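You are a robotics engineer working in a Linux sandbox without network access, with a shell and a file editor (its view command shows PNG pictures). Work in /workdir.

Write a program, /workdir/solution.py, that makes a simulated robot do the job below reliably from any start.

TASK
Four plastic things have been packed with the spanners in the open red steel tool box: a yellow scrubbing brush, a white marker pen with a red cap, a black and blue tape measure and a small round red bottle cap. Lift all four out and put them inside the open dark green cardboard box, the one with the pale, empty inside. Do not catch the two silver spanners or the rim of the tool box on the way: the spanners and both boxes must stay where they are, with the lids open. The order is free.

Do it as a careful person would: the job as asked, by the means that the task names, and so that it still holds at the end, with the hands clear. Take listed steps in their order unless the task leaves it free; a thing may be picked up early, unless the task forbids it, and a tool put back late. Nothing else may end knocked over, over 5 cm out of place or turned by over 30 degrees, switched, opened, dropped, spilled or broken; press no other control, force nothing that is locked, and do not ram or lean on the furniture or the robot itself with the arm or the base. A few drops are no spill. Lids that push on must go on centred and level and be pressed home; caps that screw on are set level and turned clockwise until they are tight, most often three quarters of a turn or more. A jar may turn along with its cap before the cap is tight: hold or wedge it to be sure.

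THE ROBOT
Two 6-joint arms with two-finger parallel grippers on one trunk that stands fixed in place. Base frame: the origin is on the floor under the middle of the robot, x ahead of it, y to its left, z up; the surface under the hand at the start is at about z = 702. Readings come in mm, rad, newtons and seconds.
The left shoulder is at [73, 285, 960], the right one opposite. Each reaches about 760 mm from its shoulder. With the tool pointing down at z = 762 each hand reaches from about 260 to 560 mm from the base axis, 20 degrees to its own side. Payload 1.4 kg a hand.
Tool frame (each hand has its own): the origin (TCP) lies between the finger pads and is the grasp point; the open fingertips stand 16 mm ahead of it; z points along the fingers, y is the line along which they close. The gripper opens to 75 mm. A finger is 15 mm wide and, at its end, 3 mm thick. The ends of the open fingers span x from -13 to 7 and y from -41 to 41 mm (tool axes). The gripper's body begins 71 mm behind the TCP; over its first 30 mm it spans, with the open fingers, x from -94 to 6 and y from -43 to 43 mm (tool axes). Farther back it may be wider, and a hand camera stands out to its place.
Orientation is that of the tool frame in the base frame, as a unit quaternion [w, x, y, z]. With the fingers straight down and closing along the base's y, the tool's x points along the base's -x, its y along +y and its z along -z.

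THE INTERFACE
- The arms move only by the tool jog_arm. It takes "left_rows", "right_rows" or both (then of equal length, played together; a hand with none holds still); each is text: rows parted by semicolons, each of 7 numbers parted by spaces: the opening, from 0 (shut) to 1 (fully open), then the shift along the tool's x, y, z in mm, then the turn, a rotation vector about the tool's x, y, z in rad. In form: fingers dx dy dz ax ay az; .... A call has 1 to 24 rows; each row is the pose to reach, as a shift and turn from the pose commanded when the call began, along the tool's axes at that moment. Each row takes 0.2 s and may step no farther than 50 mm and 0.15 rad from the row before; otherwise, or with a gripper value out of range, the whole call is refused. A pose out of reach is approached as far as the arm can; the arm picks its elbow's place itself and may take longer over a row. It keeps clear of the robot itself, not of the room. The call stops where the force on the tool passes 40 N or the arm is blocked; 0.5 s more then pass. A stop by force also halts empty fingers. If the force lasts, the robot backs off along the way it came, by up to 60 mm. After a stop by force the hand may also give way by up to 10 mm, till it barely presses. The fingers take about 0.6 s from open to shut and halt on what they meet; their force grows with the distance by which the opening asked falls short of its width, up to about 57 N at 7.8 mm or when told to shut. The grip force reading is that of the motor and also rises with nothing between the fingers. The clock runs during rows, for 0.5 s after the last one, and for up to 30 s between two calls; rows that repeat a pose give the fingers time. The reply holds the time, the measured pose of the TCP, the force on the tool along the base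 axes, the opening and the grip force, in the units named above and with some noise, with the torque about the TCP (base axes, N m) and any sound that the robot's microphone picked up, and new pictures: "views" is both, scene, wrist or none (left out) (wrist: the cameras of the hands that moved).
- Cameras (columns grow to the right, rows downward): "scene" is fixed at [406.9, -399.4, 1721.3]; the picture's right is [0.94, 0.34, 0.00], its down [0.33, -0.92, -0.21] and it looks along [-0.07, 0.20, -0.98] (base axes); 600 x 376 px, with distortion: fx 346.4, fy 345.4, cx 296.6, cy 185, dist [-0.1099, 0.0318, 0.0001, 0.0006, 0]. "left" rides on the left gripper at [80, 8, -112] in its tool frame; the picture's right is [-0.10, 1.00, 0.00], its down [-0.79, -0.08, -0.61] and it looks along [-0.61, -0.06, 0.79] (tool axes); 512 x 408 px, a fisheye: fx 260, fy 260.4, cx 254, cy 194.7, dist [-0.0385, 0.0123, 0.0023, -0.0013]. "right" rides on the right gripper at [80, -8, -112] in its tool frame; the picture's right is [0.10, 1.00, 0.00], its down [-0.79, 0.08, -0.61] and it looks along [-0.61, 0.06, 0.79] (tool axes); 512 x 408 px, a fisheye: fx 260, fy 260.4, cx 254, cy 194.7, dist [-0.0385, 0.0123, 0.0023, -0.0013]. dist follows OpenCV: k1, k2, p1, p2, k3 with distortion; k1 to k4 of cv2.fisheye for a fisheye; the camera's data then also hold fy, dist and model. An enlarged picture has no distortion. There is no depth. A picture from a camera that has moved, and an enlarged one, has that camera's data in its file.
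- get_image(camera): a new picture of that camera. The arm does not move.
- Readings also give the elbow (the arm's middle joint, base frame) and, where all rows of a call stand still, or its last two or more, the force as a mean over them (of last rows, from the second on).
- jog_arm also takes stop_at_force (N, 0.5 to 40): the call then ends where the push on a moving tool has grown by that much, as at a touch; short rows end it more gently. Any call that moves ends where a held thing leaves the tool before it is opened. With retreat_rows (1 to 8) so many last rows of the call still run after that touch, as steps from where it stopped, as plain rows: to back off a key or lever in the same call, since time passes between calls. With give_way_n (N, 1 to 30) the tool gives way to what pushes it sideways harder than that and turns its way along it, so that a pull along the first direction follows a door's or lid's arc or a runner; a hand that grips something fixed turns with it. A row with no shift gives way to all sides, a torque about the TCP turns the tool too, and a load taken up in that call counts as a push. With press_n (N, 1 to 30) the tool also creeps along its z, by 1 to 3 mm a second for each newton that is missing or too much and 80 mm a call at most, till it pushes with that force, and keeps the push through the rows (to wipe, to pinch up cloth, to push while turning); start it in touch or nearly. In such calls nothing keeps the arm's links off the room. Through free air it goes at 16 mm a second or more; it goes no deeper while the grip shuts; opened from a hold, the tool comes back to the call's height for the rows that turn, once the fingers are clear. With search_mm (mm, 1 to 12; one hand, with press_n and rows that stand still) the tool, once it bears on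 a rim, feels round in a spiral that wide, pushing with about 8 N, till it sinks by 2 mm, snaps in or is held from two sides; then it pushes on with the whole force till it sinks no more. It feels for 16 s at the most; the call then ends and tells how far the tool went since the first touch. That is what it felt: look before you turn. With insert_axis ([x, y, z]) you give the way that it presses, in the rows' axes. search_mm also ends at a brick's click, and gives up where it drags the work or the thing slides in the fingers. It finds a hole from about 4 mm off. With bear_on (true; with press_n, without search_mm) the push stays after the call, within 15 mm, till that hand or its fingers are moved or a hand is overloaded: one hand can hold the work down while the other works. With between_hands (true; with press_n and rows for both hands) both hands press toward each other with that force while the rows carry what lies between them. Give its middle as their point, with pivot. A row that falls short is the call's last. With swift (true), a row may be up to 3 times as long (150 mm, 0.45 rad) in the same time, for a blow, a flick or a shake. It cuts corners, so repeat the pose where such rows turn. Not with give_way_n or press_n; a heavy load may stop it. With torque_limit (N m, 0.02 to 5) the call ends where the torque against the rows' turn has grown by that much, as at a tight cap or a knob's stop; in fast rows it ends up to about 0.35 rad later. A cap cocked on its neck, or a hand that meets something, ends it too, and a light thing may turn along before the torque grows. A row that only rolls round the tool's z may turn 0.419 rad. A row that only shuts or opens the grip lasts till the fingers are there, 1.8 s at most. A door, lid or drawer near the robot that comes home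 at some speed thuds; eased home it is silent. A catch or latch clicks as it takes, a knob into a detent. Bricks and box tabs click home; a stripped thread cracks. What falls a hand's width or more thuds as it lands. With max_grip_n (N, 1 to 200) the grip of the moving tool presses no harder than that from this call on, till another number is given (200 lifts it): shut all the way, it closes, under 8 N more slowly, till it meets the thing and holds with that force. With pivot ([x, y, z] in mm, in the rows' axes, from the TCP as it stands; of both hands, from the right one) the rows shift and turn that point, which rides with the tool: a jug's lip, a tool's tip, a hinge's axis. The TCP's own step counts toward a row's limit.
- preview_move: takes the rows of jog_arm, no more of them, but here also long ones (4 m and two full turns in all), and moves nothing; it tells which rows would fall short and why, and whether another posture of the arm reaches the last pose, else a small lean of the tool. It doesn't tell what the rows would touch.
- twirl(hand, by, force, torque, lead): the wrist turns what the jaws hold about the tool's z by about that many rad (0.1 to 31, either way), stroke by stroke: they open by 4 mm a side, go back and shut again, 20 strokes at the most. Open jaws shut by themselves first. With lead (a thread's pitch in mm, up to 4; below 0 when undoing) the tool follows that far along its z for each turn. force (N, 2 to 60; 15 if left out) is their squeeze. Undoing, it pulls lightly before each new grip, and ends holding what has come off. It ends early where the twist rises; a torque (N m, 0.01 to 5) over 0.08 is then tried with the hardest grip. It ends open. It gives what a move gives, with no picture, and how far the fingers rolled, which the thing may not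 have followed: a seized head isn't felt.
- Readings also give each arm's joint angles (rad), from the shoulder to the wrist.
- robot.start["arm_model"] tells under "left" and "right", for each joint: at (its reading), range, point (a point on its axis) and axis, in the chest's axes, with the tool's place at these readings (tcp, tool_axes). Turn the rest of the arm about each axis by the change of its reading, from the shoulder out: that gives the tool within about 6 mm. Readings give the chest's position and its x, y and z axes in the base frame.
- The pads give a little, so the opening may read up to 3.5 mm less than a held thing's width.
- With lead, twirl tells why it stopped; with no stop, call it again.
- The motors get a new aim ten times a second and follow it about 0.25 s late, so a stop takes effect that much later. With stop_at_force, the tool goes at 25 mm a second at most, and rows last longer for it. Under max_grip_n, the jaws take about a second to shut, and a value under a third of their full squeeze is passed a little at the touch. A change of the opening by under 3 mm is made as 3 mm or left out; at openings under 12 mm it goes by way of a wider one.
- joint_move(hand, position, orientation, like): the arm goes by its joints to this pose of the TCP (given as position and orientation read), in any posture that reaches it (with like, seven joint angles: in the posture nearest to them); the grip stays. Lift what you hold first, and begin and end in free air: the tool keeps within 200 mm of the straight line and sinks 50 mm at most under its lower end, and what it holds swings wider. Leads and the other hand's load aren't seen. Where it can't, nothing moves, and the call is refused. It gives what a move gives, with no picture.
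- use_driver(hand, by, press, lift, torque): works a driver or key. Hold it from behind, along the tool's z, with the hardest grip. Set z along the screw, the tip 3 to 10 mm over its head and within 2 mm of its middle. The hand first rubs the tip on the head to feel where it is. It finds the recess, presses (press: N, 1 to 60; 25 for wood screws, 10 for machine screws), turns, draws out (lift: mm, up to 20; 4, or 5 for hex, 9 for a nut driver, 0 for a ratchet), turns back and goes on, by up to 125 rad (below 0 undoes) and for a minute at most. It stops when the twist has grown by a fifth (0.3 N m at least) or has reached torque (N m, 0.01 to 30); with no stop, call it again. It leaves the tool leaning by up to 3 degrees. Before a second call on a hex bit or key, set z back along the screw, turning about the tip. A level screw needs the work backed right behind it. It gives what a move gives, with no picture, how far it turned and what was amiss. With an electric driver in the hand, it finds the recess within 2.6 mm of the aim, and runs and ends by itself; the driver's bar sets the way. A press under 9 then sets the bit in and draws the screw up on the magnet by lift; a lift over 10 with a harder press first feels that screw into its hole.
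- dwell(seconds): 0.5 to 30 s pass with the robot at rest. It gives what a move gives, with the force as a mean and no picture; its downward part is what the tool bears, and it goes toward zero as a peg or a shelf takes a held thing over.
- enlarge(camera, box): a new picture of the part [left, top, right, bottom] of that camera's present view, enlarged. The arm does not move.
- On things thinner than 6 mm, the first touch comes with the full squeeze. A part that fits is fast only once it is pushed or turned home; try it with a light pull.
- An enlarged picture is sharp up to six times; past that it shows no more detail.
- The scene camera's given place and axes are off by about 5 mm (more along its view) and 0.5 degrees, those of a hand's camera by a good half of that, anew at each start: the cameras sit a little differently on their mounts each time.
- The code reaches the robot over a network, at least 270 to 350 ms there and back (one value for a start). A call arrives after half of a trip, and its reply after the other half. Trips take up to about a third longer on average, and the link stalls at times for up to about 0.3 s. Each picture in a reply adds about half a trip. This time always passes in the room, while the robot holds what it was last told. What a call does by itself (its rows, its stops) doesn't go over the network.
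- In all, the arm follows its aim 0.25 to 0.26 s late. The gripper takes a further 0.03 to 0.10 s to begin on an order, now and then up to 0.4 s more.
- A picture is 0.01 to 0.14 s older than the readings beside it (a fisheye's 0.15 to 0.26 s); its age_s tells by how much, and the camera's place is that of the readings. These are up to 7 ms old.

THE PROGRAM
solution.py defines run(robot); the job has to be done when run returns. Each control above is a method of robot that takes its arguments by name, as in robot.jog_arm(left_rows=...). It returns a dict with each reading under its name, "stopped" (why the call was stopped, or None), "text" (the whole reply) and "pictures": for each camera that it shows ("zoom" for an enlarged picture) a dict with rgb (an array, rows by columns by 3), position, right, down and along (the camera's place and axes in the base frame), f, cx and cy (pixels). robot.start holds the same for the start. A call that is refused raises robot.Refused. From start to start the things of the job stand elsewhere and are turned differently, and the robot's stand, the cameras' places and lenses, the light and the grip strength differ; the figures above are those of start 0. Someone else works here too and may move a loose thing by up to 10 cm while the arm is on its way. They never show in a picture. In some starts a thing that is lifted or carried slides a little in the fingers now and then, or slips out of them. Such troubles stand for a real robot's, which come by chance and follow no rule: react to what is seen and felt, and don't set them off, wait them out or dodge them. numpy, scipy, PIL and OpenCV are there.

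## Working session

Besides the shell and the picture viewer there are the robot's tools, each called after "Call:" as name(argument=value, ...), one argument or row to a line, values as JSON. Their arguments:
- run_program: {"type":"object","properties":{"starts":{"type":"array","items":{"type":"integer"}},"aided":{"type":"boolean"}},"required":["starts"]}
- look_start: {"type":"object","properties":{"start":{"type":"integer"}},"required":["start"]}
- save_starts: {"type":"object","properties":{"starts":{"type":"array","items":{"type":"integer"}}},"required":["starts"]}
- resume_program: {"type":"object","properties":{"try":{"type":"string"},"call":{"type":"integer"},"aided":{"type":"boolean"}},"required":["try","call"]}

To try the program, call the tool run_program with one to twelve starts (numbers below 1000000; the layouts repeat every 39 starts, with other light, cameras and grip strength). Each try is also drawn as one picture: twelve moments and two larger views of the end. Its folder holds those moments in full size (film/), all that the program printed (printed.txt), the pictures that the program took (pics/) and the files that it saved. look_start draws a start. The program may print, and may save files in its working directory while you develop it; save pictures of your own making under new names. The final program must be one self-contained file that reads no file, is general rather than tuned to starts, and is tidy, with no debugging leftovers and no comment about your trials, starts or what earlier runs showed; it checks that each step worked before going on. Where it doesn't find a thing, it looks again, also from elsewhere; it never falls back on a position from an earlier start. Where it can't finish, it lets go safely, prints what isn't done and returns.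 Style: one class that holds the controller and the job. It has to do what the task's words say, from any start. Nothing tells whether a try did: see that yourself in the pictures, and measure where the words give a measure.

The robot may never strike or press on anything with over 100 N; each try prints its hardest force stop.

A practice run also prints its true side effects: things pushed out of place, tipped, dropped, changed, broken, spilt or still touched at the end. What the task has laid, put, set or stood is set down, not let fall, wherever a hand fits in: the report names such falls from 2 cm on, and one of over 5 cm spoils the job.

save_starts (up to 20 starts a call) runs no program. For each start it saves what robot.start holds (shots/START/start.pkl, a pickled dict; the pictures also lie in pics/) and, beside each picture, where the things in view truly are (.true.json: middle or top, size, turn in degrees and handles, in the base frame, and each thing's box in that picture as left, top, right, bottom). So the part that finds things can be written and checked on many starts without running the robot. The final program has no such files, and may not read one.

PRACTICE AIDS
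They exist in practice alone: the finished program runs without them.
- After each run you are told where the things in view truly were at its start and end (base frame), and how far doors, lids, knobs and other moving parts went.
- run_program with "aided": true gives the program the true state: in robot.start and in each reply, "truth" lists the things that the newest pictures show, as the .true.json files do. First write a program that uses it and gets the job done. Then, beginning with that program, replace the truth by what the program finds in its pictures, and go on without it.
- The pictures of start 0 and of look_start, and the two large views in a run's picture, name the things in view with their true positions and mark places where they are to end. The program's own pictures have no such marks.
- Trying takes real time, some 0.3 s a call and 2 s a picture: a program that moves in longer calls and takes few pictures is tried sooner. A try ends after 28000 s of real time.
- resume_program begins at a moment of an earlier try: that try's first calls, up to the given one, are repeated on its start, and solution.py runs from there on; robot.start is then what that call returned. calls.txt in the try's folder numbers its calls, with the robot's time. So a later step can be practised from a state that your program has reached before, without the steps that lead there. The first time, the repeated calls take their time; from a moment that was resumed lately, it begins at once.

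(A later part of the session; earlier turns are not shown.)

```bash
cd /workdir; cat src/d_plan.py
```

```text
    # ------------------------------------------------------------------------------------------ room to move

    def surroundings(self, hand, without=()):
        """Everything that this arm must keep off, as solids."""
        level = FLOOR if len(self.boxes) == 2 else 910      # keep high until the bench has been mapped
        solids = [solid(shift(), (-2000, -2000, 0), (2000, 2000, level), tag='floor')] + TRUNK
        for name, T in self.boxes.items():
            solids += BOXES[name].solids(T)
        for name, T in self.things.items():
            if name not in without:
                solids += thing_solids(name, T, 'packed' if self.place_of(T) == 'card' else name)
        for T in self.bottles:
            solids += thing_solids('bottle', T)
        return solids + (arm_solids(other_than(hand), self.joints(other_than(hand))) if hand else [])

    def room(self, hand, opening, solids, load=None, target=None, floor=6.0):
        """A function from joint angles to the gap left to each solid. load: balls that ride with the tool.
        Gaps that are narrow on purpose (to the floor, to the target) are credited with an allowance."""
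        balls = hand_balls(hand, opening) + ([load] if load is not None else [])
        tags = np.array([s.tag for s in solids])
        allowance = np.zeros((4 + len(balls), len(solids)), np.float32)
        allowance[0, tags == 'trunk'] = FAR
        allowance[4, tags == 'floor'] = floor
        allowance[4, np.isin(tags, SPANNERS)] = 5
        allowance[4:6, tags == target] = 8
        allowance[8:, tags == 'floor'] = floor + 3 + SLIDE
        allowance[8:, np.isin(tags, TO_FIND + ('card',))] = 5
        allowance[4:, tags == 'packed'] = NUDGE
        allowance[8:, tags == 'packed'] = NUDGE + 5

        def measure(q):
            links = link_poses(hand, np.atleast_2d(q))
            groups = list(zip(links, LINK_BALLS)) + [(links[-1], b) for b in balls]
            return np.minimum(gaps(groups, solids) + allowance, FAR).min(1)
        return measure

    def room_with(self, grasp):
        """The room for a hand with a load, which may hang lower than it was taken."""
        lower = inverse(grasp.origin) @ shift(z=-SLIDE) @ grasp.origin
        load = np.vstack([balls_of(grasp.name, grasp.carried @ T) for T in (shift(), lower)])
        return self.room(grasp.hand, grasp.hold.width, self.surroundings(grasp.hand, (grasp.name,)), load)

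    def room_now(self, hand, target=None):
        """The room for the hand as it is, with what it holds."""
        arm = self.arms[hand]
        if arm.held:
            return self.room_with(arm.held)
        return self.room(hand, arm.grip * FULL_OPENING, self.surroundings(hand), target=target)

    def slack(self, hand, q):
        """How far these true joint angles are from a limit, from full stretch, or from folding over the shoulder."""
        read = self.as_read(hand, q)
        bend = np.maximum(np.minimum(read[..., 2], q[..., 2] + 0.1) - STRAIGHT, 0)
        upper, fore, wrist = np.moveaxis(np.cumsum(read[..., 1:4], -1), -1, 0)
        out = 20 + 264 * np.sin(upper) + 245 * np.sin(fore) - 60 * np.cos(fore) + 74 * np.sin(wrist)
        return np.min([np.minimum(read - LIMITS[:, 0], LIMITS[:, 1] - read).min(-1), 0.65 * bend ** 2 - 0.05,
                       (out - 110) / 200], axis=0)

    def rate(self, hand, tools, room):
        """Joint angles for the tool poses and what it costs to stand there (infinite where it can't be done)."""
        q = joints_for(hand, tools)
        slack = self.slack(hand, q)
        cost = np.full(len(q), np.inf)
        able = slack > 0.06
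        if able.any():
            gap = room(q[able])
            cost[able] = np.where(gap.min(1) > 5, risk(gap).sum(1) + (0.12 / slack[able]) ** 2, np.inf)
        return q, cost

    # --------------------------------------------------------------------------------------------------- paths

    def way_out(self, hand, q, room):
        """Steps from a tight spot up into open space, by a beam search that keeps the gaps wide."""
        trails, costs = q[None, None], np.zeros(1)
        for _ in range(32):
            if room(trails[0, -1]).min() > 32 or tool_pose(hand, trails[0, -1])[2, 3] > 1060:
                break
            parent = np.arange(240) % len(trails)
            step = RANDOM.normal(size=(240, 6)) * [4, 4, 3, 2 * DEG, 2 * DEG, 2.5 * DEG] + [0, 0, 7, 0, 0, 0]
            step[:len(trails)] = [0, 0, 9, 0, 0, 0]
            s = step.T
            tools = shift(*s[:3]) @ tool_pose(hand, trails[parent, -1]) @ turn(0, s[3]) @ turn(1, s[4]) @ turn(2, s[5])
            new = joints_for(hand, tools)
            slack = self.slack(hand, new)
            cost = (0.7 * costs[parent] + risk(room(new)).sum(1) + (0.08 / np.maximum(slack, 0.002)) ** 2
                    - 0.04 * s[2])
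            best = np.argsort(cost)[:16]
            trails, costs = np.concatenate([trails[parent[best]], new[best, None]], 1), cost[best]
        return trails[0]

    def bridge(self, hand, start, goal, room):
        """A route between two open spots, by trees grown from both ends; None if none is found."""
        need = min(room(start).min() - 1, room(goal).min() - 1, 24)
        trees = [[[start]], [[goal]]]

        def grow(tree, aim):
            route = min(tree, key=lambda r: np.linalg.norm((r[-1] - aim) * LEVER))
            line = resample([route[-1], aim], 14)[1:]
            free = np.cumprod((room(line).min(1) > need) & (self.slack(hand, line) > 0)).sum()
            tree += [route + [line[i]] for i in range(free - 1, -1, -5)]
            return route + [line[free - 1]] if free else route, free == len(line)

        for attempt in range(1500):
            side = attempt % 2
            spread = RANDOM.normal(size=6) * [0.4, 0.5, 0.4, 0.5, 0.4, 0.5] * RANDOM.uniform(0.2, 1.3)
            aim = start + RANDOM.uniform() * (goal - start) + spread - [0, 0.3, 0, 0.15, 0, 0]
            route = grow(trees[side], aim)[0] if attempt else [start]
            back, met = grow(trees[1 - side], route[-1])
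            if met:
                return np.array(back + route[::-1] if side else route + back[::-1])
            need = max(need * 0.998, min(need, 8))
        return None

    def shorten(self, hand, path, room):
        """Straighten stretches of the path, some joints at a time, wherever that leaves room enough."""
        def ease(q):
            return np.minimum(np.c_[room(q).min(1), 200 * self.slack(hand, q)], 30)

        for _ in range(3):
            path = resample(path, 12)
            before = ease(path)
            for _ in range(40):
                i, j = np.sort(RANDOM.choice(len(path), 2, replace=False)) + [0, 1]
                joints = RANDOM.uniform(size=6) < RANDOM.uniform(0.3, 1.3)
                trial = np.where(joints, np.linspace(path[i], path[j - 1], j - i), path[i:j])
                if (ease(trial) > before[i:j] - 0.01).all():
                    path[i:j] = trial
        return path

    def relax(self, hand, path, room, rounds, loaded=False):
        """Pull the path short and smooth while pushing it away from obstacles and joint limits."""
        if loaded:
            fence = ConvexHull(np.vstack([self.footprints(), tool_pose(hand, path[0])[:2, 3]])).equations
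            up = tool_pose(hand, path[0])[2, :3]

        def field(q):
            gap = room(q)
            cost = risk(gap, 22).sum(1) + (0.08 / np.maximum(self.slack(hand, q), 0.01)) ** 2
            if loaded:      # carry over the boxes, and upright
                tools = tool_pose(hand, q)
                beyond = (tools[:, :2, 3] @ fence[:, :2].T + fence[:, 2]).max(1) + 40
                cost += (np.maximum(beyond, 0) / 35) ** 2 + 4 * (1 - tools[:, 2, :3] @ up)
            return cost, gap.min()

        def total(p):
            length = np.linalg.norm(np.diff(p, axis=0) * LEVER, axis=1).sum()
            cost, tightest = field(resample(p, 5))
            return (cost[1:] + cost[:-1] + 1).mean() * length, tightest

        (cost, tightest), stride, history = total(path), 4.0, [np.inf] * 15
        for _ in range(rounds):
            trial, history = resample(path, 10), history + [cost]
            n = len(trial) - 2
            if n < 1 or cost > 0.98 * history[-16]:
                break
            probes = trial[1:-1, None] + np.vstack([np.zeros(6), np.diag(0.7 / LEVER)])
            values = field(probes.reshape(-1, 6))[0].reshape(n, 7)
            slope = (values[:, 1:] - values[:, :1]) / 0.7
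            slope -= np.diff(trial * LEVER, 2, axis=0) * (0.5 + np.minimum(values[:, :1], 1.5)) / 100
            along = (trial[2:] - trial[:-2]) * LEVER
            slope -= along * ((slope * along).sum(1) / ((along ** 2).sum(1) + 1e-6))[:, None]
            slope /= np.maximum(np.linalg.norm(slope, axis=1, keepdims=True) / 0.4, 1)
            step = np.linalg.solve(RANDOM.uniform(2.02, 2.4) * np.eye(n) - np.eye(n, k=1) - np.eye(n, k=-1), slope)
            trial[1:-1] -= stride * step / max(np.linalg.norm(step, axis=1).max(), 1e-6) / LEVER
            trial_cost, trial_tightest = total(trial)
            if trial_cost < cost and trial_tightest >= min(tightest, 8) - 0.01:
                path, cost, tightest, stride = trial, trial_cost, trial_tightest, min(stride * 1.4, 16)
            else:
                stride = stride / 2 if stride > 1 else 6.0
        return path

    def is_clear(self, hand, path, room, gap=5):
        """Does the path keep within reach and leave this gap, or about as much as its ends do?"""
        path = resample(path, 4)
        left, slack = room(path).min(1), self.slack(hand, path)
        return left.min() > min(left[0] - 2, left[-1] - 2, gap) and slack.min() > min(slack[0] - 0.005, 0)

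    def route(self, hand, start, goal, room, loaded=False):
        """A clear path in true joint angles; None if none is found."""
        if self.slack(hand, goal) < 0:
            return None
        line = resample([start, goal], 5)
        if len(line) < 30 and self.is_clear(hand, line, room, 8):
            return self.relax(hand, line, room, 30)
        for _ in range(2):
            head, tail = self.way_out(hand, start, room), self.way_out(hand, goal, room)
            middle = self.bridge(hand, head[-1], tail[-1], room)
            if middle is not None:
                path = self.shorten(hand, np.vstack([head, middle, tail[::-1]]), room)
                path = resample(self.relax(hand, path, room, 60, loaded), 5)
                for i in range(len(path) - 8, 0, -12):      # each tight stretch once more, by itself
                    a, b = max(i - 24, 0), i + 8
                    if room(path[a:b]).min() < 22:
                        path = np.vstack([path[:a], resample(self.relax(hand, path[a:b], room, 25, loaded), 5), path[b:]])
                if self.is_clear(hand, path, room):
                    return path
        return None

    def path_to(self, hand, goal, room, loaded=False):
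        path = self.route(hand, self.joints(hand), goal, room, loaded)
        if path is None:
            raise RuntimeError(f'there is no clear path for the {hand} arm')
        return path

    def bend(self, hand, path, goal, room):
        """The path, changed to end at a new goal and to suit what has just been seen."""
        bent = self.relax(hand, resample(path + np.linspace(0, 1, len(path))[:, None] * (goal - path[-1]), 3), room, 20)
        return bent if self.is_clear(hand, bent, room) else self.path_to(hand, goal, room)

    # ------------------------------------------------------------------------------------- grasps and places

    def grasps(self, name, T, hand, without=(), spare=24, lift=0):
        """The good ways for this hand to take the thing at T, best first.
        spare: how much wider than the thing the fingers open; lift: how far their tips keep off the floor."""
        solids = self.surroundings(None, (*without, name)) + thing_solids(name, T)
        level, found = level_of(name, T), []
        for h in SHAPES[name].holds:
            axis, point = T[:3, :3] @ h.axis, apply(T, h.point)[0]
            if abs(axis[2]) > 0.5:
                continue
            opening = min(h.width + spare, FULL_OPENING)
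            flip, skew, roll, pitch = grid((-90, 90), h.skews, h.rolls, range(-50, 31, 10)) * DEG
            tools, squared = (shift(*point) @ turn(2, np.arctan2(axis[1], axis[0]) + flip + a) @ DOWN @ turn(0, b)
                              @ turn(1, pitch) @ shift(1, 0, -6) for a, b in ((skew, roll), (0, roll * (not h.flat))))
            tips = hand_balls(hand, opening)[0]
            rise = level + 1.5 + lift - (apply(tools, tips)[..., 2] - tips[:, 3]).min(1)
            rise = shift(z=rise if point[2] < level + 14 else np.maximum(rise, 0))
            tools, carried = rise @ tools, inverse(rise @ squared) @ T      # the pads square the thing as they shut
            q, cost = self.rate(hand, tools, self.room(hand, opening, solids, target=name, floor=FAR))
            cost += (h.cost + lift + (pitch / (40 * DEG)) ** 2 + (skew / (9 * DEG)) ** 2
                     + 2 * (roll / max(max(h.rolls) * DEG, 0.1)) ** 2)
            found += [Record(name=name, hand=hand, hold=h, opening=opening, tool=tools[i], q=q[i], cost=cost[i],
                             carried=carried[i], origin=T) for i in np.flatnonzero(np.isfinite(cost))]
        return sorted(found, key=lambda g: g.cost)

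    def choice_of_grasps(self, name, T, without=()):
        """For each hand a few good grasps that differ."""
        choice = []
        for hand in HANDS:
            kept, found = [], self.grasps(name, T, hand, without)
            if not found or found[0].cost > AWKWARD / 2:
                found += [g for spare, lift in ((12, 0), (24, 4), (12, 4))
                          for g in self.grasps(name, T, hand, without, spare, lift)]
            for g in sorted(found, key=lambda g: g.cost):
                apart = [np.abs(twist_of(inverse(k.carried) @ g.carried) / [18, 18, 18, 0.3, 0.3, 0.3]).max() for k in kept]
                if len(kept) < 5 and min(apart, default=2) > 1:
                    g.cost += self.arms[hand].seen_at is None
                    kept.append(g)
            choice += kept
        return sorted(choice, key=lambda g: g.cost)

    def spots(self, name, T, box, solids, rise):
        """Poses in which the thing, lying as it does at T, fits on the floor of a box, and what each costs."""
        lying, half = turn(2, -yaw_of(T)) @ T, np.array(BOXES[box].half) - [10, 7]
        lying[:3, 3] = 0
        poses, steps = [], (18, 7) if box == 'card' else (18, 25)
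        for yaw in np.arange(0, 360, SHAPES[name].yaw_step if box == 'card' else 30) * DEG:
            outline = apply(turn(2, yaw) @ lying, corners_of(name))[:, :2]
            low, high = -half - outline.min(0), half - outline.max(0)
            x, y = grid(*[np.linspace(a, b, int((b - a) / step) + 2) for a, b, step in zip(low, high, steps)])
            poses.append(self.boxes[box] @ planar(x, y, yaw) @ lying)
        poses = set_down(name, np.concatenate(poses), FLOOR + rise)
        solids = [s for s in solids if s.tag != 'floor']
        gap = gaps([(poses, filling_of(name))], solids)[:, 0]
        free = RANDOM.permutation(np.flatnonzero(gap.min(1) > 0))[:400]
        return poses[free], risk(gap[free] + [5 + 2 * (s.tag == 'packed') for s in solids]).sum(1)

    def placings(self, grasps, poses, costs, solids, leans=(0, -10, 10)):
        """For each pose of the thing, the cheapest of the grasps that can set it down there."""
        best, lowest = {}, np.full(len(poses), np.inf)
        for g, lean in product(grasps, leans):
            extra = g.cost + abs(lean) / 3
            todo = np.flatnonzero(lowest > costs + extra + 1)
            if len(todo):
                things = poses[todo] @ inverse(g.carried) @ turn(1, lean * DEG) @ g.carried
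                things[:, :2, 3] = poses[todo, :2, 3]
                things = set_down(g.name, things, level_of(g.name, poses[todo]))
                tools = things @ inverse(g.carried)
                q, cost = self.rate(g.hand, tools, self.room(g.hand, g.hold.width + 12, solids, floor=FAR))
                cost += costs[todo] + extra + 0.15 * np.abs(q - g.q).max(1)
                for k in np.flatnonzero(cost < lowest[todo]):
                    best[todo[k]] = Record(grasp=g, thing=poses[todo[k]], tool=tools[k], q=q[k], cost=cost[k])
                    lowest[todo[k]] = cost[k]
        return sorted(best.values(), key=lambda p: p.cost)

    def options(self, name, T, box, without=(), rise=0):
        """Ways to move the thing from T into a box, best first."""
        solids = self.surroundings(None, (*without, name))
        grasps = self.choice_of_grasps(name, T, without)
        return self.placings(grasps, *self.spots(name, T, box, solids, rise), solids)

    def leave_room(self, options, later):
        """The option that is cheapest once the things that come later have been fitted in as well."""
        names, lists = [options[0].grasp.name], [options]
        for name in later:
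            ways = self.options(name, self.things[name], 'card', names) if name in self.things else []
            if not ways or ways[0].grasp.cost > AWKWARD:      # it will be shifted to where it is easy to take
                ways = self.options(name, set_down(name, self.boxes['card'], FLOOR), 'card', names)
            if ways:
                names, lists = names + [name], lists + [ways]

        def hindrance(first, second):
            ways = lists[second]
            solids = [s for way in lists[first] for s in thing_solids(names[first], way.thing)]
            tools, grasp = np.array([way.tool for way in ways]), ways[0].grasp
            groups = [(np.array([way.thing for way in ways]), filling_of(names[second]) - [0, 0, 0, 3])]
            groups += [(tools, balls) for balls in hand_balls(grasp.hand, grasp.hold.width + 12)[:3]]
            gap = gaps(groups, solids).reshape(len(ways), len(groups), len(lists[first]), -1).min((1, 3)).T + NUDGE
            return risk(gap) + CLASH * (gap < 7.5)

        order = sorted(range(len(names)), key=lambda i: len(lists[i]))
        picks, costs = np.zeros((1, 0), int), np.zeros(1)
        for n, i in enumerate(order):
            total = costs[:, None] + [way.cost for way in lists[i]]
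            for column, j in enumerate(order[:n]):
                total += (hindrance(j, i) if j < i else hindrance(i, j).T)[picks[:, column]]
            rows, new = np.unravel_index(np.argsort(total, axis=None)[:6000], total.shape)
            picks, costs = np.c_[picks[rows], new], total[rows, new]
        DEBUG('pack', [(names[i][:4], round(float(lists[i][k].cost), 1)) for i, k in zip(order, picks[0])], costs[0])
        return options[picks[0, order.index(0)]], costs[0]

    def best_repacking(self, name, packed):
        """A move within the green box that makes room for this thing; None if none does."""
        found = [(None, CLASH)]
        for other in packed:
            ways = self.options(name, self.things[name], 'card', (other,))
            ways = ways and self.options(other, self.things[other], 'card')
            if ways:
                found.append(self.leave_room(ways, [name]))
        return min(found, key=lambda pair: pair[1])[0]

    def drags(self, name, hand):
        """Ways to slide the thing along under the shut fingertips: the tool's poses, and where the thing ends."""
        T, solids = self.things[name], self.surroundings(None, (name,))
        corners, tips = apply(T, corners_of(name)), hand_balls(hand, 0)[0]
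        top = np.r_[corners[:, :2].mean(0), corners[:, 2].max()]
        room = self.room(hand, 0, solids, floor=FAR)

        def touching(p):
            x, y, yaw, roll, pitch = p.T
            tools = turn(2, yaw) @ DOWN @ turn(0, roll) @ turn(1, pitch)
            points = apply(tools, tips)
            weight = np.exp(points[..., 2:].min(1, keepdims=True) - points[..., 2:])
            return shift(x, y, 1.5) @ shift(*(top - (points * weight).sum(1) / weight.sum(1)).T) @ tools

        def ease(p):
            q = joints_for(hand, shift(z=HOVER / 2) @ touching(p))
            return -(risk(room(q)).sum(1) + risk(100 * self.slack(hand, q), 12) + (p ** 2) @ [0.04, 0.04, 0, 2, 2])

        guesses = RANDOM.uniform(-1, 1, (3000, 5)) * [3, 3, np.pi, 0.9, 0.7]
        first = climb(ease, guesses, np.array([2, 2, 0.3, 0.15, 0.15]), 14, 200)[0]
        others, part, ways = [s for s in solids if s.tag != 'floor'], np.linspace(0, 1, 8)[:, None], []
        for length, heading in product((30, 60, 90), np.arange(0, 360, 20) * DEG):
            stroke = length * np.array([np.cos(heading), np.sin(heading)])
            things = shift(*(part * stroke).T) @ T
            gap = gaps([(things, filling_of(name))], others).min((1, 2))
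            if gap.min() > min(gap[0] - 1, 12):
                strokes = [touching(first + part * np.r_[stroke, 0, -upright * first[3:]])
                           for upright in (0, 0.25, 0.5, 0.75, 1)]
                costs = [self.rate(hand, shift(z=HOVER / 2) @ tools, room)[1].max() for tools in strokes]
                ways.append(Record(name=name, hand=hand, tools=strokes[np.argmin(costs)], thing=things[-1],
                                   cost=min(costs) + risk(gap.min()) + length / 60))
        return ways

    def best_shift(self, name, within):
        """A drag, or a move within the tool box, after which the thing is easier to take; None if none is."""
        T = self.things[name]
        hands = {way.grasp.hand for way in self.options(name, set_down(name, self.boxes['card'], FLOOR), 'card', TO_MOVE)}
        shifts = self.options(name, T, 'steel')
        if name != 'brush':
            shifts += [drag for hand in HANDS for drag in self.drags(name, hand)]
        size, tried, best = np.ptp(corners_of(name)[:, 0]) / 2 * (name not in ROUND), [T], None
        lowest = 1.3 * within
        for way in sorted(shifts, key=lambda way: way.cost):
            apart = [np.hypot(np.linalg.norm((way.thing - other)[:2, 3]), size * np.linalg.norm((way.thing - other)[:2, 0]))
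                     for other in tried]
            if len(tried) <= 30 and way.cost < min(within, lowest - 2) and min(apart) > 14 + size / 6:
                tried.append(way.thing)
                way.after = min([g.cost for hand in hands for g in self.grasps(name, way.thing, hand)], default=np.inf)
                if way.cost + way.after < lowest:
                    best, lowest = way, way.cost + way.after
        return best

    def viewpoint(self, hand, points):
        """Joint angles of a roomy pose from which the hand's camera sees most of the points, and that share."""
        solids, arm = self.surroundings(hand), self.arms[hand]
        yaw, roll, pitch, far = RANDOM.uniform((-np.pi, -0.8, -0.8, 210), (np.pi, 0.8, 0.8, 380), (3000, 4)).T
        tools = (shift(*points[RANDOM.integers(len(points), size=3000)].T) @ turn(2, yaw) @ DOWN @ turn(0, roll)
                 @ turn(1, pitch) @ shift(0.26 * far - 80, 0, 112 - 0.97 * far))
        room = self.room(hand, FULL_OPENING, solids)
        q, cost = self.rate(hand, tools, lambda q: room(q) - (12 if arm.seen_at is None else 0))
        cost += 0.3 * np.abs(q - self.joints(hand)).max(1) + far / 400
        points = points[RANDOM.permutation(len(points))[:150]]
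        options = [(np.inf, None, 0)]
        for i in np.argsort(cost)[:min(150, np.isfinite(cost).sum())]:
            view = Record(pose=tools[i] @ arm.mount, lens=self.robot.start['pictures'][hand])
            share = in_sight(view, points, solids + hand_solids(tools[i], FULL_OPENING)).mean()
            options.append((cost[i] - 6 * share, q[i], share))
        return min(options, key=lambda option: option[0])[1:]
```

```bash
cd /workdir; cat src/e_look.py
```

```text
    # ------------------------------------------------------------------------- where the hand truly is

    def hand_view(self, hand, picture):
        view = view_of(picture)
        view.pose = self.tool(hand) @ self.arms[hand].mount
        return view

    def blockers(self, hand, without=(), tool=None):
        """What may stand between this hand's camera and the floor."""
        tool, held = self.tool(hand) if tool is None else tool, self.arms[hand].held
        return (self.surroundings(hand, without)[1:] + hand_solids(tool, self.opening(hand))
                + (thing_solids(held.name, tool @ held.carried) if held and held.name not in without else []))

    def has_sight(self, hand, q, place):
        """Would the hand's camera see enough of the place, at these joint angles, to tell where it is?"""
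        chart, tool = self.charts[place], tool_pose(hand, q)
        if place == 'card':
            marks = apply(self.boxes[place], BOXES[place].edges[0, ::3] * [0.96, 0.96, 1])
        else:
            marks = self.floor_points(place, 1)
            marks = marks[np.linalg.norm(marks - tool[:3, 3], axis=1) < 450]
            marks = marks[in_sight(chart.view, marks, chart.blockers)]
        view = Record(pose=tool @ self.arms[hand].mount, lens=self.robot.start['pictures'][hand])
        return in_sight(view, marks, self.blockers(hand, tool=tool)).sum() >= 40

    def locate(self, hand, picture, place):
        return self.watch_box(hand, picture) if place == 'card' else self.register(hand, picture, self.charts[place])

    def doubt_now(self, hand):
        """The covariance of the arm's error, which grows with the change of posture since the last look."""
        arm = self.arms[hand]
        moved = 0 if arm.seen_at is None else np.linalg.norm((self.read_joints(hand) - arm.seen_at) * LEVER)
        return arm.doubt + np.diag((ARM_DOUBT * (0.03 + min(moved / 1600, 0.25))) ** 2)

    def fit_arm(self, hand, picture, points, uv, prior, doubt):
        """The arm's error that best explains why the points show at uv, and the doubt that is left."""
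        arm, view = self.arms[hand], view_of(picture)

        def shown(error):
            view.pose = self.tool(hand, error) @ arm.mount
            return pixels(view, points).ravel()

        error = arm.error
        for _ in range(5):
            now = shown(error)
            slope = np.array([shown(error + step) - now for step in np.diag(ARM_DOUBT / 50)]).T / (ARM_DOUBT / 50)
            miss = uv.ravel() - now
            weight = min(25 / len(points), 1) / (1 + (miss / max(2 * np.median(np.abs(miss)), 1.5)) ** 2)
            left = inverse((slope.T * weight) @ slope + inverse(doubt))
            error = error + left @ ((slope.T * weight) @ miss + inverse(doubt) @ (prior - error))
        return error, left

    def register(self, hand, picture, chart):
        """Put the arm's error right by matching the ground in the picture with a chart of it. False if it fails."""
        arm, q = self.arms[hand], self.read_joints(hand)
        prior, doubt = arm.error, self.doubt_now(hand)
        for step, size, reach in ((2.5, 8, 20 if arm.seen_at is None else 11), (1.8, 8, 5), (1.25, 10, 3)):
            view = self.hand_view(hand, picture)
            old = sheet_of(chart.view, chart.frame, chart.half, step, chart.blockers)
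            new = sheet_of(view, chart.frame, chart.half, step, self.blockers(hand))
            points, seen = matches(old, new, size, reach)
            agree = np.zeros(len(points), bool)
            if len(points) >= 8:
                agree = cv2.findHomography(points[:, :2], seen[:, :2], cv2.RANSAC, 1.3 * step)[1].ravel() > 0
            if agree.sum() < 14:
                arm.error = prior
                DEBUG('register failed', step, len(points), agree.sum())
                return False
            arm.error, left = self.fit_arm(hand, picture, points[agree], pixels(view, seen[agree]), prior, doubt)
        arm.doubt, arm.seen_at = left, q
        DEBUG('register', agree.sum(), (self.tool(hand) - self.tool(hand, prior))[:3, 3])
        return True

    def watch_box(self, hand, picture):
        """Put the arm's error right by the edges of the green box."""
        arm, q, T = self.arms[hand], self.read_joints(hand), self.boxes['card']
        view, box = self.hand_view(hand, picture), BOXES['card']
        seen, share = trace(view, box.edges, T, self.blockers(hand), (14, 14, 10, 8))
        points = box.edges[0, ::6]
        DEBUG('box', (seen - T)[:3, 3], share)
        if share < 0.7 or np.linalg.norm(apply(seen, points) - apply(T, points), axis=1).max() > 28:
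            return False
        points = points[framed(view, pixels(view, apply(seen, points)))]
        arm.error, arm.doubt = self.fit_arm(hand, picture, apply(T, points), pixels(view, apply(seen, points)),
                                            arm.error, self.doubt_now(hand))
        arm.seen_at = q
        return True

    def watch_things(self, hand, picture, target):
        """Check the plastic things near the target against where they are believed to be."""
        view, place = self.hand_view(hand, picture), self.place_of(self.things[target])
        for name, T in list(self.things.items()):
            if name in TO_MOVE and self.place_of(T) == place:
                seen, agreed = recheck(view, name, T, self.blockers(hand, (name,)), place != 'steel')
                if agreed > (-0.1 if name == target else -0.5) and shift_between(seen, T) < 15:
                    self.things[name] = seen if name == target else T
                elif not any(name == other and shift_between(T, pose) < 5 for other, pose in self.alarms):
                    self.alarms.append((name, T))       # if the survey finds it there after all, it is trusted
                    raise RuntimeError(f'the {name} is not where it was')

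    # ------------------------------------------------------------------------------------- mapping the bench

    def picture(self, camera):
        return self.robot.get_image(camera=camera)['pictures'][camera]

    def zoom(self, points):
        """An enlarged view of the scene round these points."""
        scene = view_of(self.robot.start['pictures']['scene'])
        uv, size = pixels(scene, points), np.array(scene.rgb.shape[1::-1])
        uv = uv[(uv > -99).all(1)]
        box = np.r_[np.clip(uv.min(0), 0, size - 40), np.clip(uv.max(0) + 1, 40, size)]
        return view_of(self.robot.enlarge(camera='scene', box=[int(v) for v in box])['pictures']['zoom'])

    def robot_solids(self):
        return TRUNK + [s for hand in HANDS for s in arm_solids(hand, self.joints(hand))]

    def footprints(self):
        return np.vstack([apply(T, oblong(*BOXES[name].half, 0))[:, :2] for name, T in self.boxes.items()])

    def place_of(self, T):
        for name, box in self.boxes.items():
            if (np.abs((inverse(box) @ T)[:2, 3]) < BOXES[name].half).all():
                return name
        return 'bench'

    def set_out(self):
        """Find the tool box, whose lid stands high, before the arms move."""
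        scene = view_of(self.robot.start['pictures']['scene'])
        steel = find_box(bench_sheet(scene, self.robot_solids()), BOXES['steel'])
        if steel is not None:
            self.boxes['steel'] = steel

    def map_box(self, name, scene):
        """Fit the box where it was last seen, or else search the whole bench for it."""
        box, old = BOXES[name], self.boxes.get(name)
        others = [s for other, T in self.boxes.items() if other != name for s in BOXES[other].solids(T)]
        for attempt in range(name not in self.charts, 3):
            T = find_box(bench_sheet(scene, self.robot_solids()), box) if attempt else old
            if T is None:
                continue
            view = self.zoom(apply(T, box.frame))
            blockers, guess = self.robot_solids() + others, T
            for spread in (12, 5):
                T, share = trace(view, box.edges, T, blockers + box.solids(T @ shift(z=-3)), (spread, spread, 0, spread))
            DEBUG('map', name, attempt, T[:2, 3], yaw_of(T) / DEG, share)
            if share > 0.72 and (attempt or np.abs(apply(T, box.frame) - apply(guess, box.frame)).max() < 8):
                break
        else:
            raise RuntimeError(f'the {name} box is not to be seen')
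        if attempt:
            for thing, pose in self.things.items():
                if self.place_of(pose) == name:
                    self.things[thing] = T @ inverse(old) @ pose
        self.boxes[name] = T
        self.charts[name] = Record(view=view, frame=T @ shift(z=FLOOR), half=box.half, suspect=None)

    def map_bench(self, scene):
        """Chart the bench round the boxes. A stray thing can only be where it has changed, or out of sight."""
        low, high = self.footprints().min(0) - 170, self.footprints().max(0) + 170
        frame, half = shift(*(low + high) / 2, BENCH), (high - low) / 2
        before, now = (sheet_of(view, frame, half, 4.0, self.surroundings(None)[1:]) for view in (self.first_scene, scene))
        change = blur(np.abs(np.log((now.rgb + 10) / (before.rgb + 10))).max(-1), 1) > 0.2
        self.charts['bench'] = Record(view=self.zoom(apply(frame, oblong(*half, 0))), frame=frame, half=half,
                                      suspect=cv2.dilate(np.float32(change | (now.seen == 0)), np.ones((9, 9))))

    def find_bottles(self, scene):
        """Whatever could be a tall red bottle beside the boxes; the arms keep off it."""
        tool_box = solid(self.boxes['steel'], (-210, -140, BENCH), (210, 170, 810))
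        for _ in range(3):
            sheet = bench_sheet(scene, self.robot_solids() + self.surroundings(None)[1:] + [tool_box], 800.0)
            patches = cv2.erode(np.float32(clue(sheet, 'ruddy') > 0.5), np.ones((5, 5)))
            clue(sheet, 'dark')[cv2.dilate(patches, np.ones((29, 29))) == 0] = 0      # its dark cap is close to red
            T, area = best_fit(sheet, 'bottle', shift(z=BENCH))
            if area < 1500:
                break
            DEBUG('bottle', T[:2, 3], area)
            self.bottles.append(T)

    def seek(self, place, view, blockers):
        """Hunt in this view of a place for the things that are missing."""
        chart = self.charts[place]
        for name in TO_FIND:
            if name not in self.things and (name in TO_MOVE or place == 'steel'):
                frame = chart.frame @ shift(z=np.ptp(corners_of(name)[:, 2]) / 2)
                known = [s for other, T in self.things.items() for s in thing_solids(other, T)]
                step = 1.0 if place in BOXES else 2.0
                sheet = sheet_of(view, frame, chart.half, step, blockers + known, place != 'steel')
                if chart.suspect is not None:
                    sheet.seen *= cv2.resize(chart.suspect, sheet.seen.shape[::-1])
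                T = hunt(sheet, name, chart.frame[2, 3])
                if T is not None and self.place_of(T) == place:
                    self.things[name] = T
                    DEBUG('found', name, place, T[:3, 3], yaw_of(T) / DEG, T[2, 2])

    def missing(self):
        return [name for name in TO_MOVE if name not in self.things]

    def survey(self):
        """Park the arms and find out where everything is now."""
        for hand in HANDS:
            self.park(hand)
        scene = view_of(self.picture('scene'))
        for name in ('card', 'steel'):
            self.map_box(name, scene)
        if self.first_scene is None:
            self.first_scene = scene
            self.find_bottles(scene)
        self.charts.pop('bench', None)
        if any(self.place_of(T) == 'bench' for T in self.things.values()):
            self.map_bench(scene)
        doubtful = {}
        for name, T in list(self.things.items()):
            place, blockers = self.place_of(T), self.robot_solids() + self.surroundings(None, (name,))[1:]
            self.things[name], agreed = recheck(self.charts[place].view, name, T, blockers, place != 'steel')
            if agreed < (0.6 if name in TO_MOVE else 0.4) or shift_between(self.things[name], T) > 6:
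                doubtful[name] = self.things.pop(name), agreed
        fixtures = self.robot_solids() + self.surroundings(None, TO_FIND)[1:]
        for place in ('steel', 'card'):
            self.seek(place, self.charts[place].view, fixtures)
        for name, (T, agreed) in doubtful.items():
            if agreed > 0.15:
                self.things.setdefault(name, T)
        if self.missing() and scene is not self.first_scene:
            if 'bench' not in self.charts:
                self.map_bench(scene)
            self.seek('bench', self.charts['bench'].view, fixtures)
        for chart in self.charts.values():
            chart.blockers = self.robot_solids() + self.surroundings(None)[1:]
        for place in self.charts:
            self.look_round(place)

    def floor_points(self, place, height=10):
        chart = self.charts[place]
        return apply(chart.frame, grid(*[np.arange(20 - h, h - 19, 15) for h in chart.half], (height,)).T)

    def look_round(self, place):
        """Look for missing things with a hand's camera, in the parts of a place that the scene camera can't see."""
        chart, points = self.charts[place], self.floor_points(place)
        if place == 'bench':
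            points = points[[self.place_of(shift(*point)) == place for point in points]]
        points = points[~in_sight(chart.view, points, chart.blockers)]
        for _ in range(3):
            if not self.missing() or len(points) < 3:
                return
            hand, q, share = max(((hand, *self.viewpoint(hand, points)) for hand in HANDS), key=lambda v: v[2])
            if not share:
                return
            self.get_bearings(hand)
            self.park(other_than(hand))
            self.go(hand, q, look=True)
            picture = self.reading['pictures'][hand]
            if self.locate(hand, picture, place):
                view = self.hand_view(hand, picture)
                self.seek(place, view, self.blockers(hand, TO_FIND))
                points = points[~in_sight(view, points, self.blockers(hand))]

    def fit_camera(self, hand):
        """Find how the camera sits on the hand, from the outline of the open fingers."""
        arm, view = self.arms[hand], view_of(self.picture(hand))
        view.pose = arm.mount
        fingers, share = trace(view, FINGER_EDGES, shift(), [], (6, 6, 6, 0.3))
        DEBUG('fingers', fingers[:3, 3], share)
        arm.fitted = share > 0.6 and np.abs(fingers[:3, 3]).max() < 12
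        if arm.fitted:
            arm.mount = inverse(fingers) @ arm.mount

    def get_bearings(self, hand):
        """Before an arm first works close to things, learn its error from a roomy look into the tool box."""
        chart, points = self.charts['steel'], self.floor_points('steel')
        if not self.arms[hand].fitted and self.opening(hand) > FULL_OPENING - 1:
            self.fit_camera(hand)
        for _ in range(3):
            if self.arms[hand].seen_at is not None:
                return
            self.park(other_than(hand))
            q = self.viewpoint(hand, points[in_sight(chart.view, points, chart.blockers)])[0]
            if q is not None:
                self.go(hand, q, look=True)
                self.register(hand, self.reading['pictures'][hand], chart)
        if self.arms[hand].seen_at is None:
            raise RuntimeError(f'the {hand} hand does not see where it is')
```

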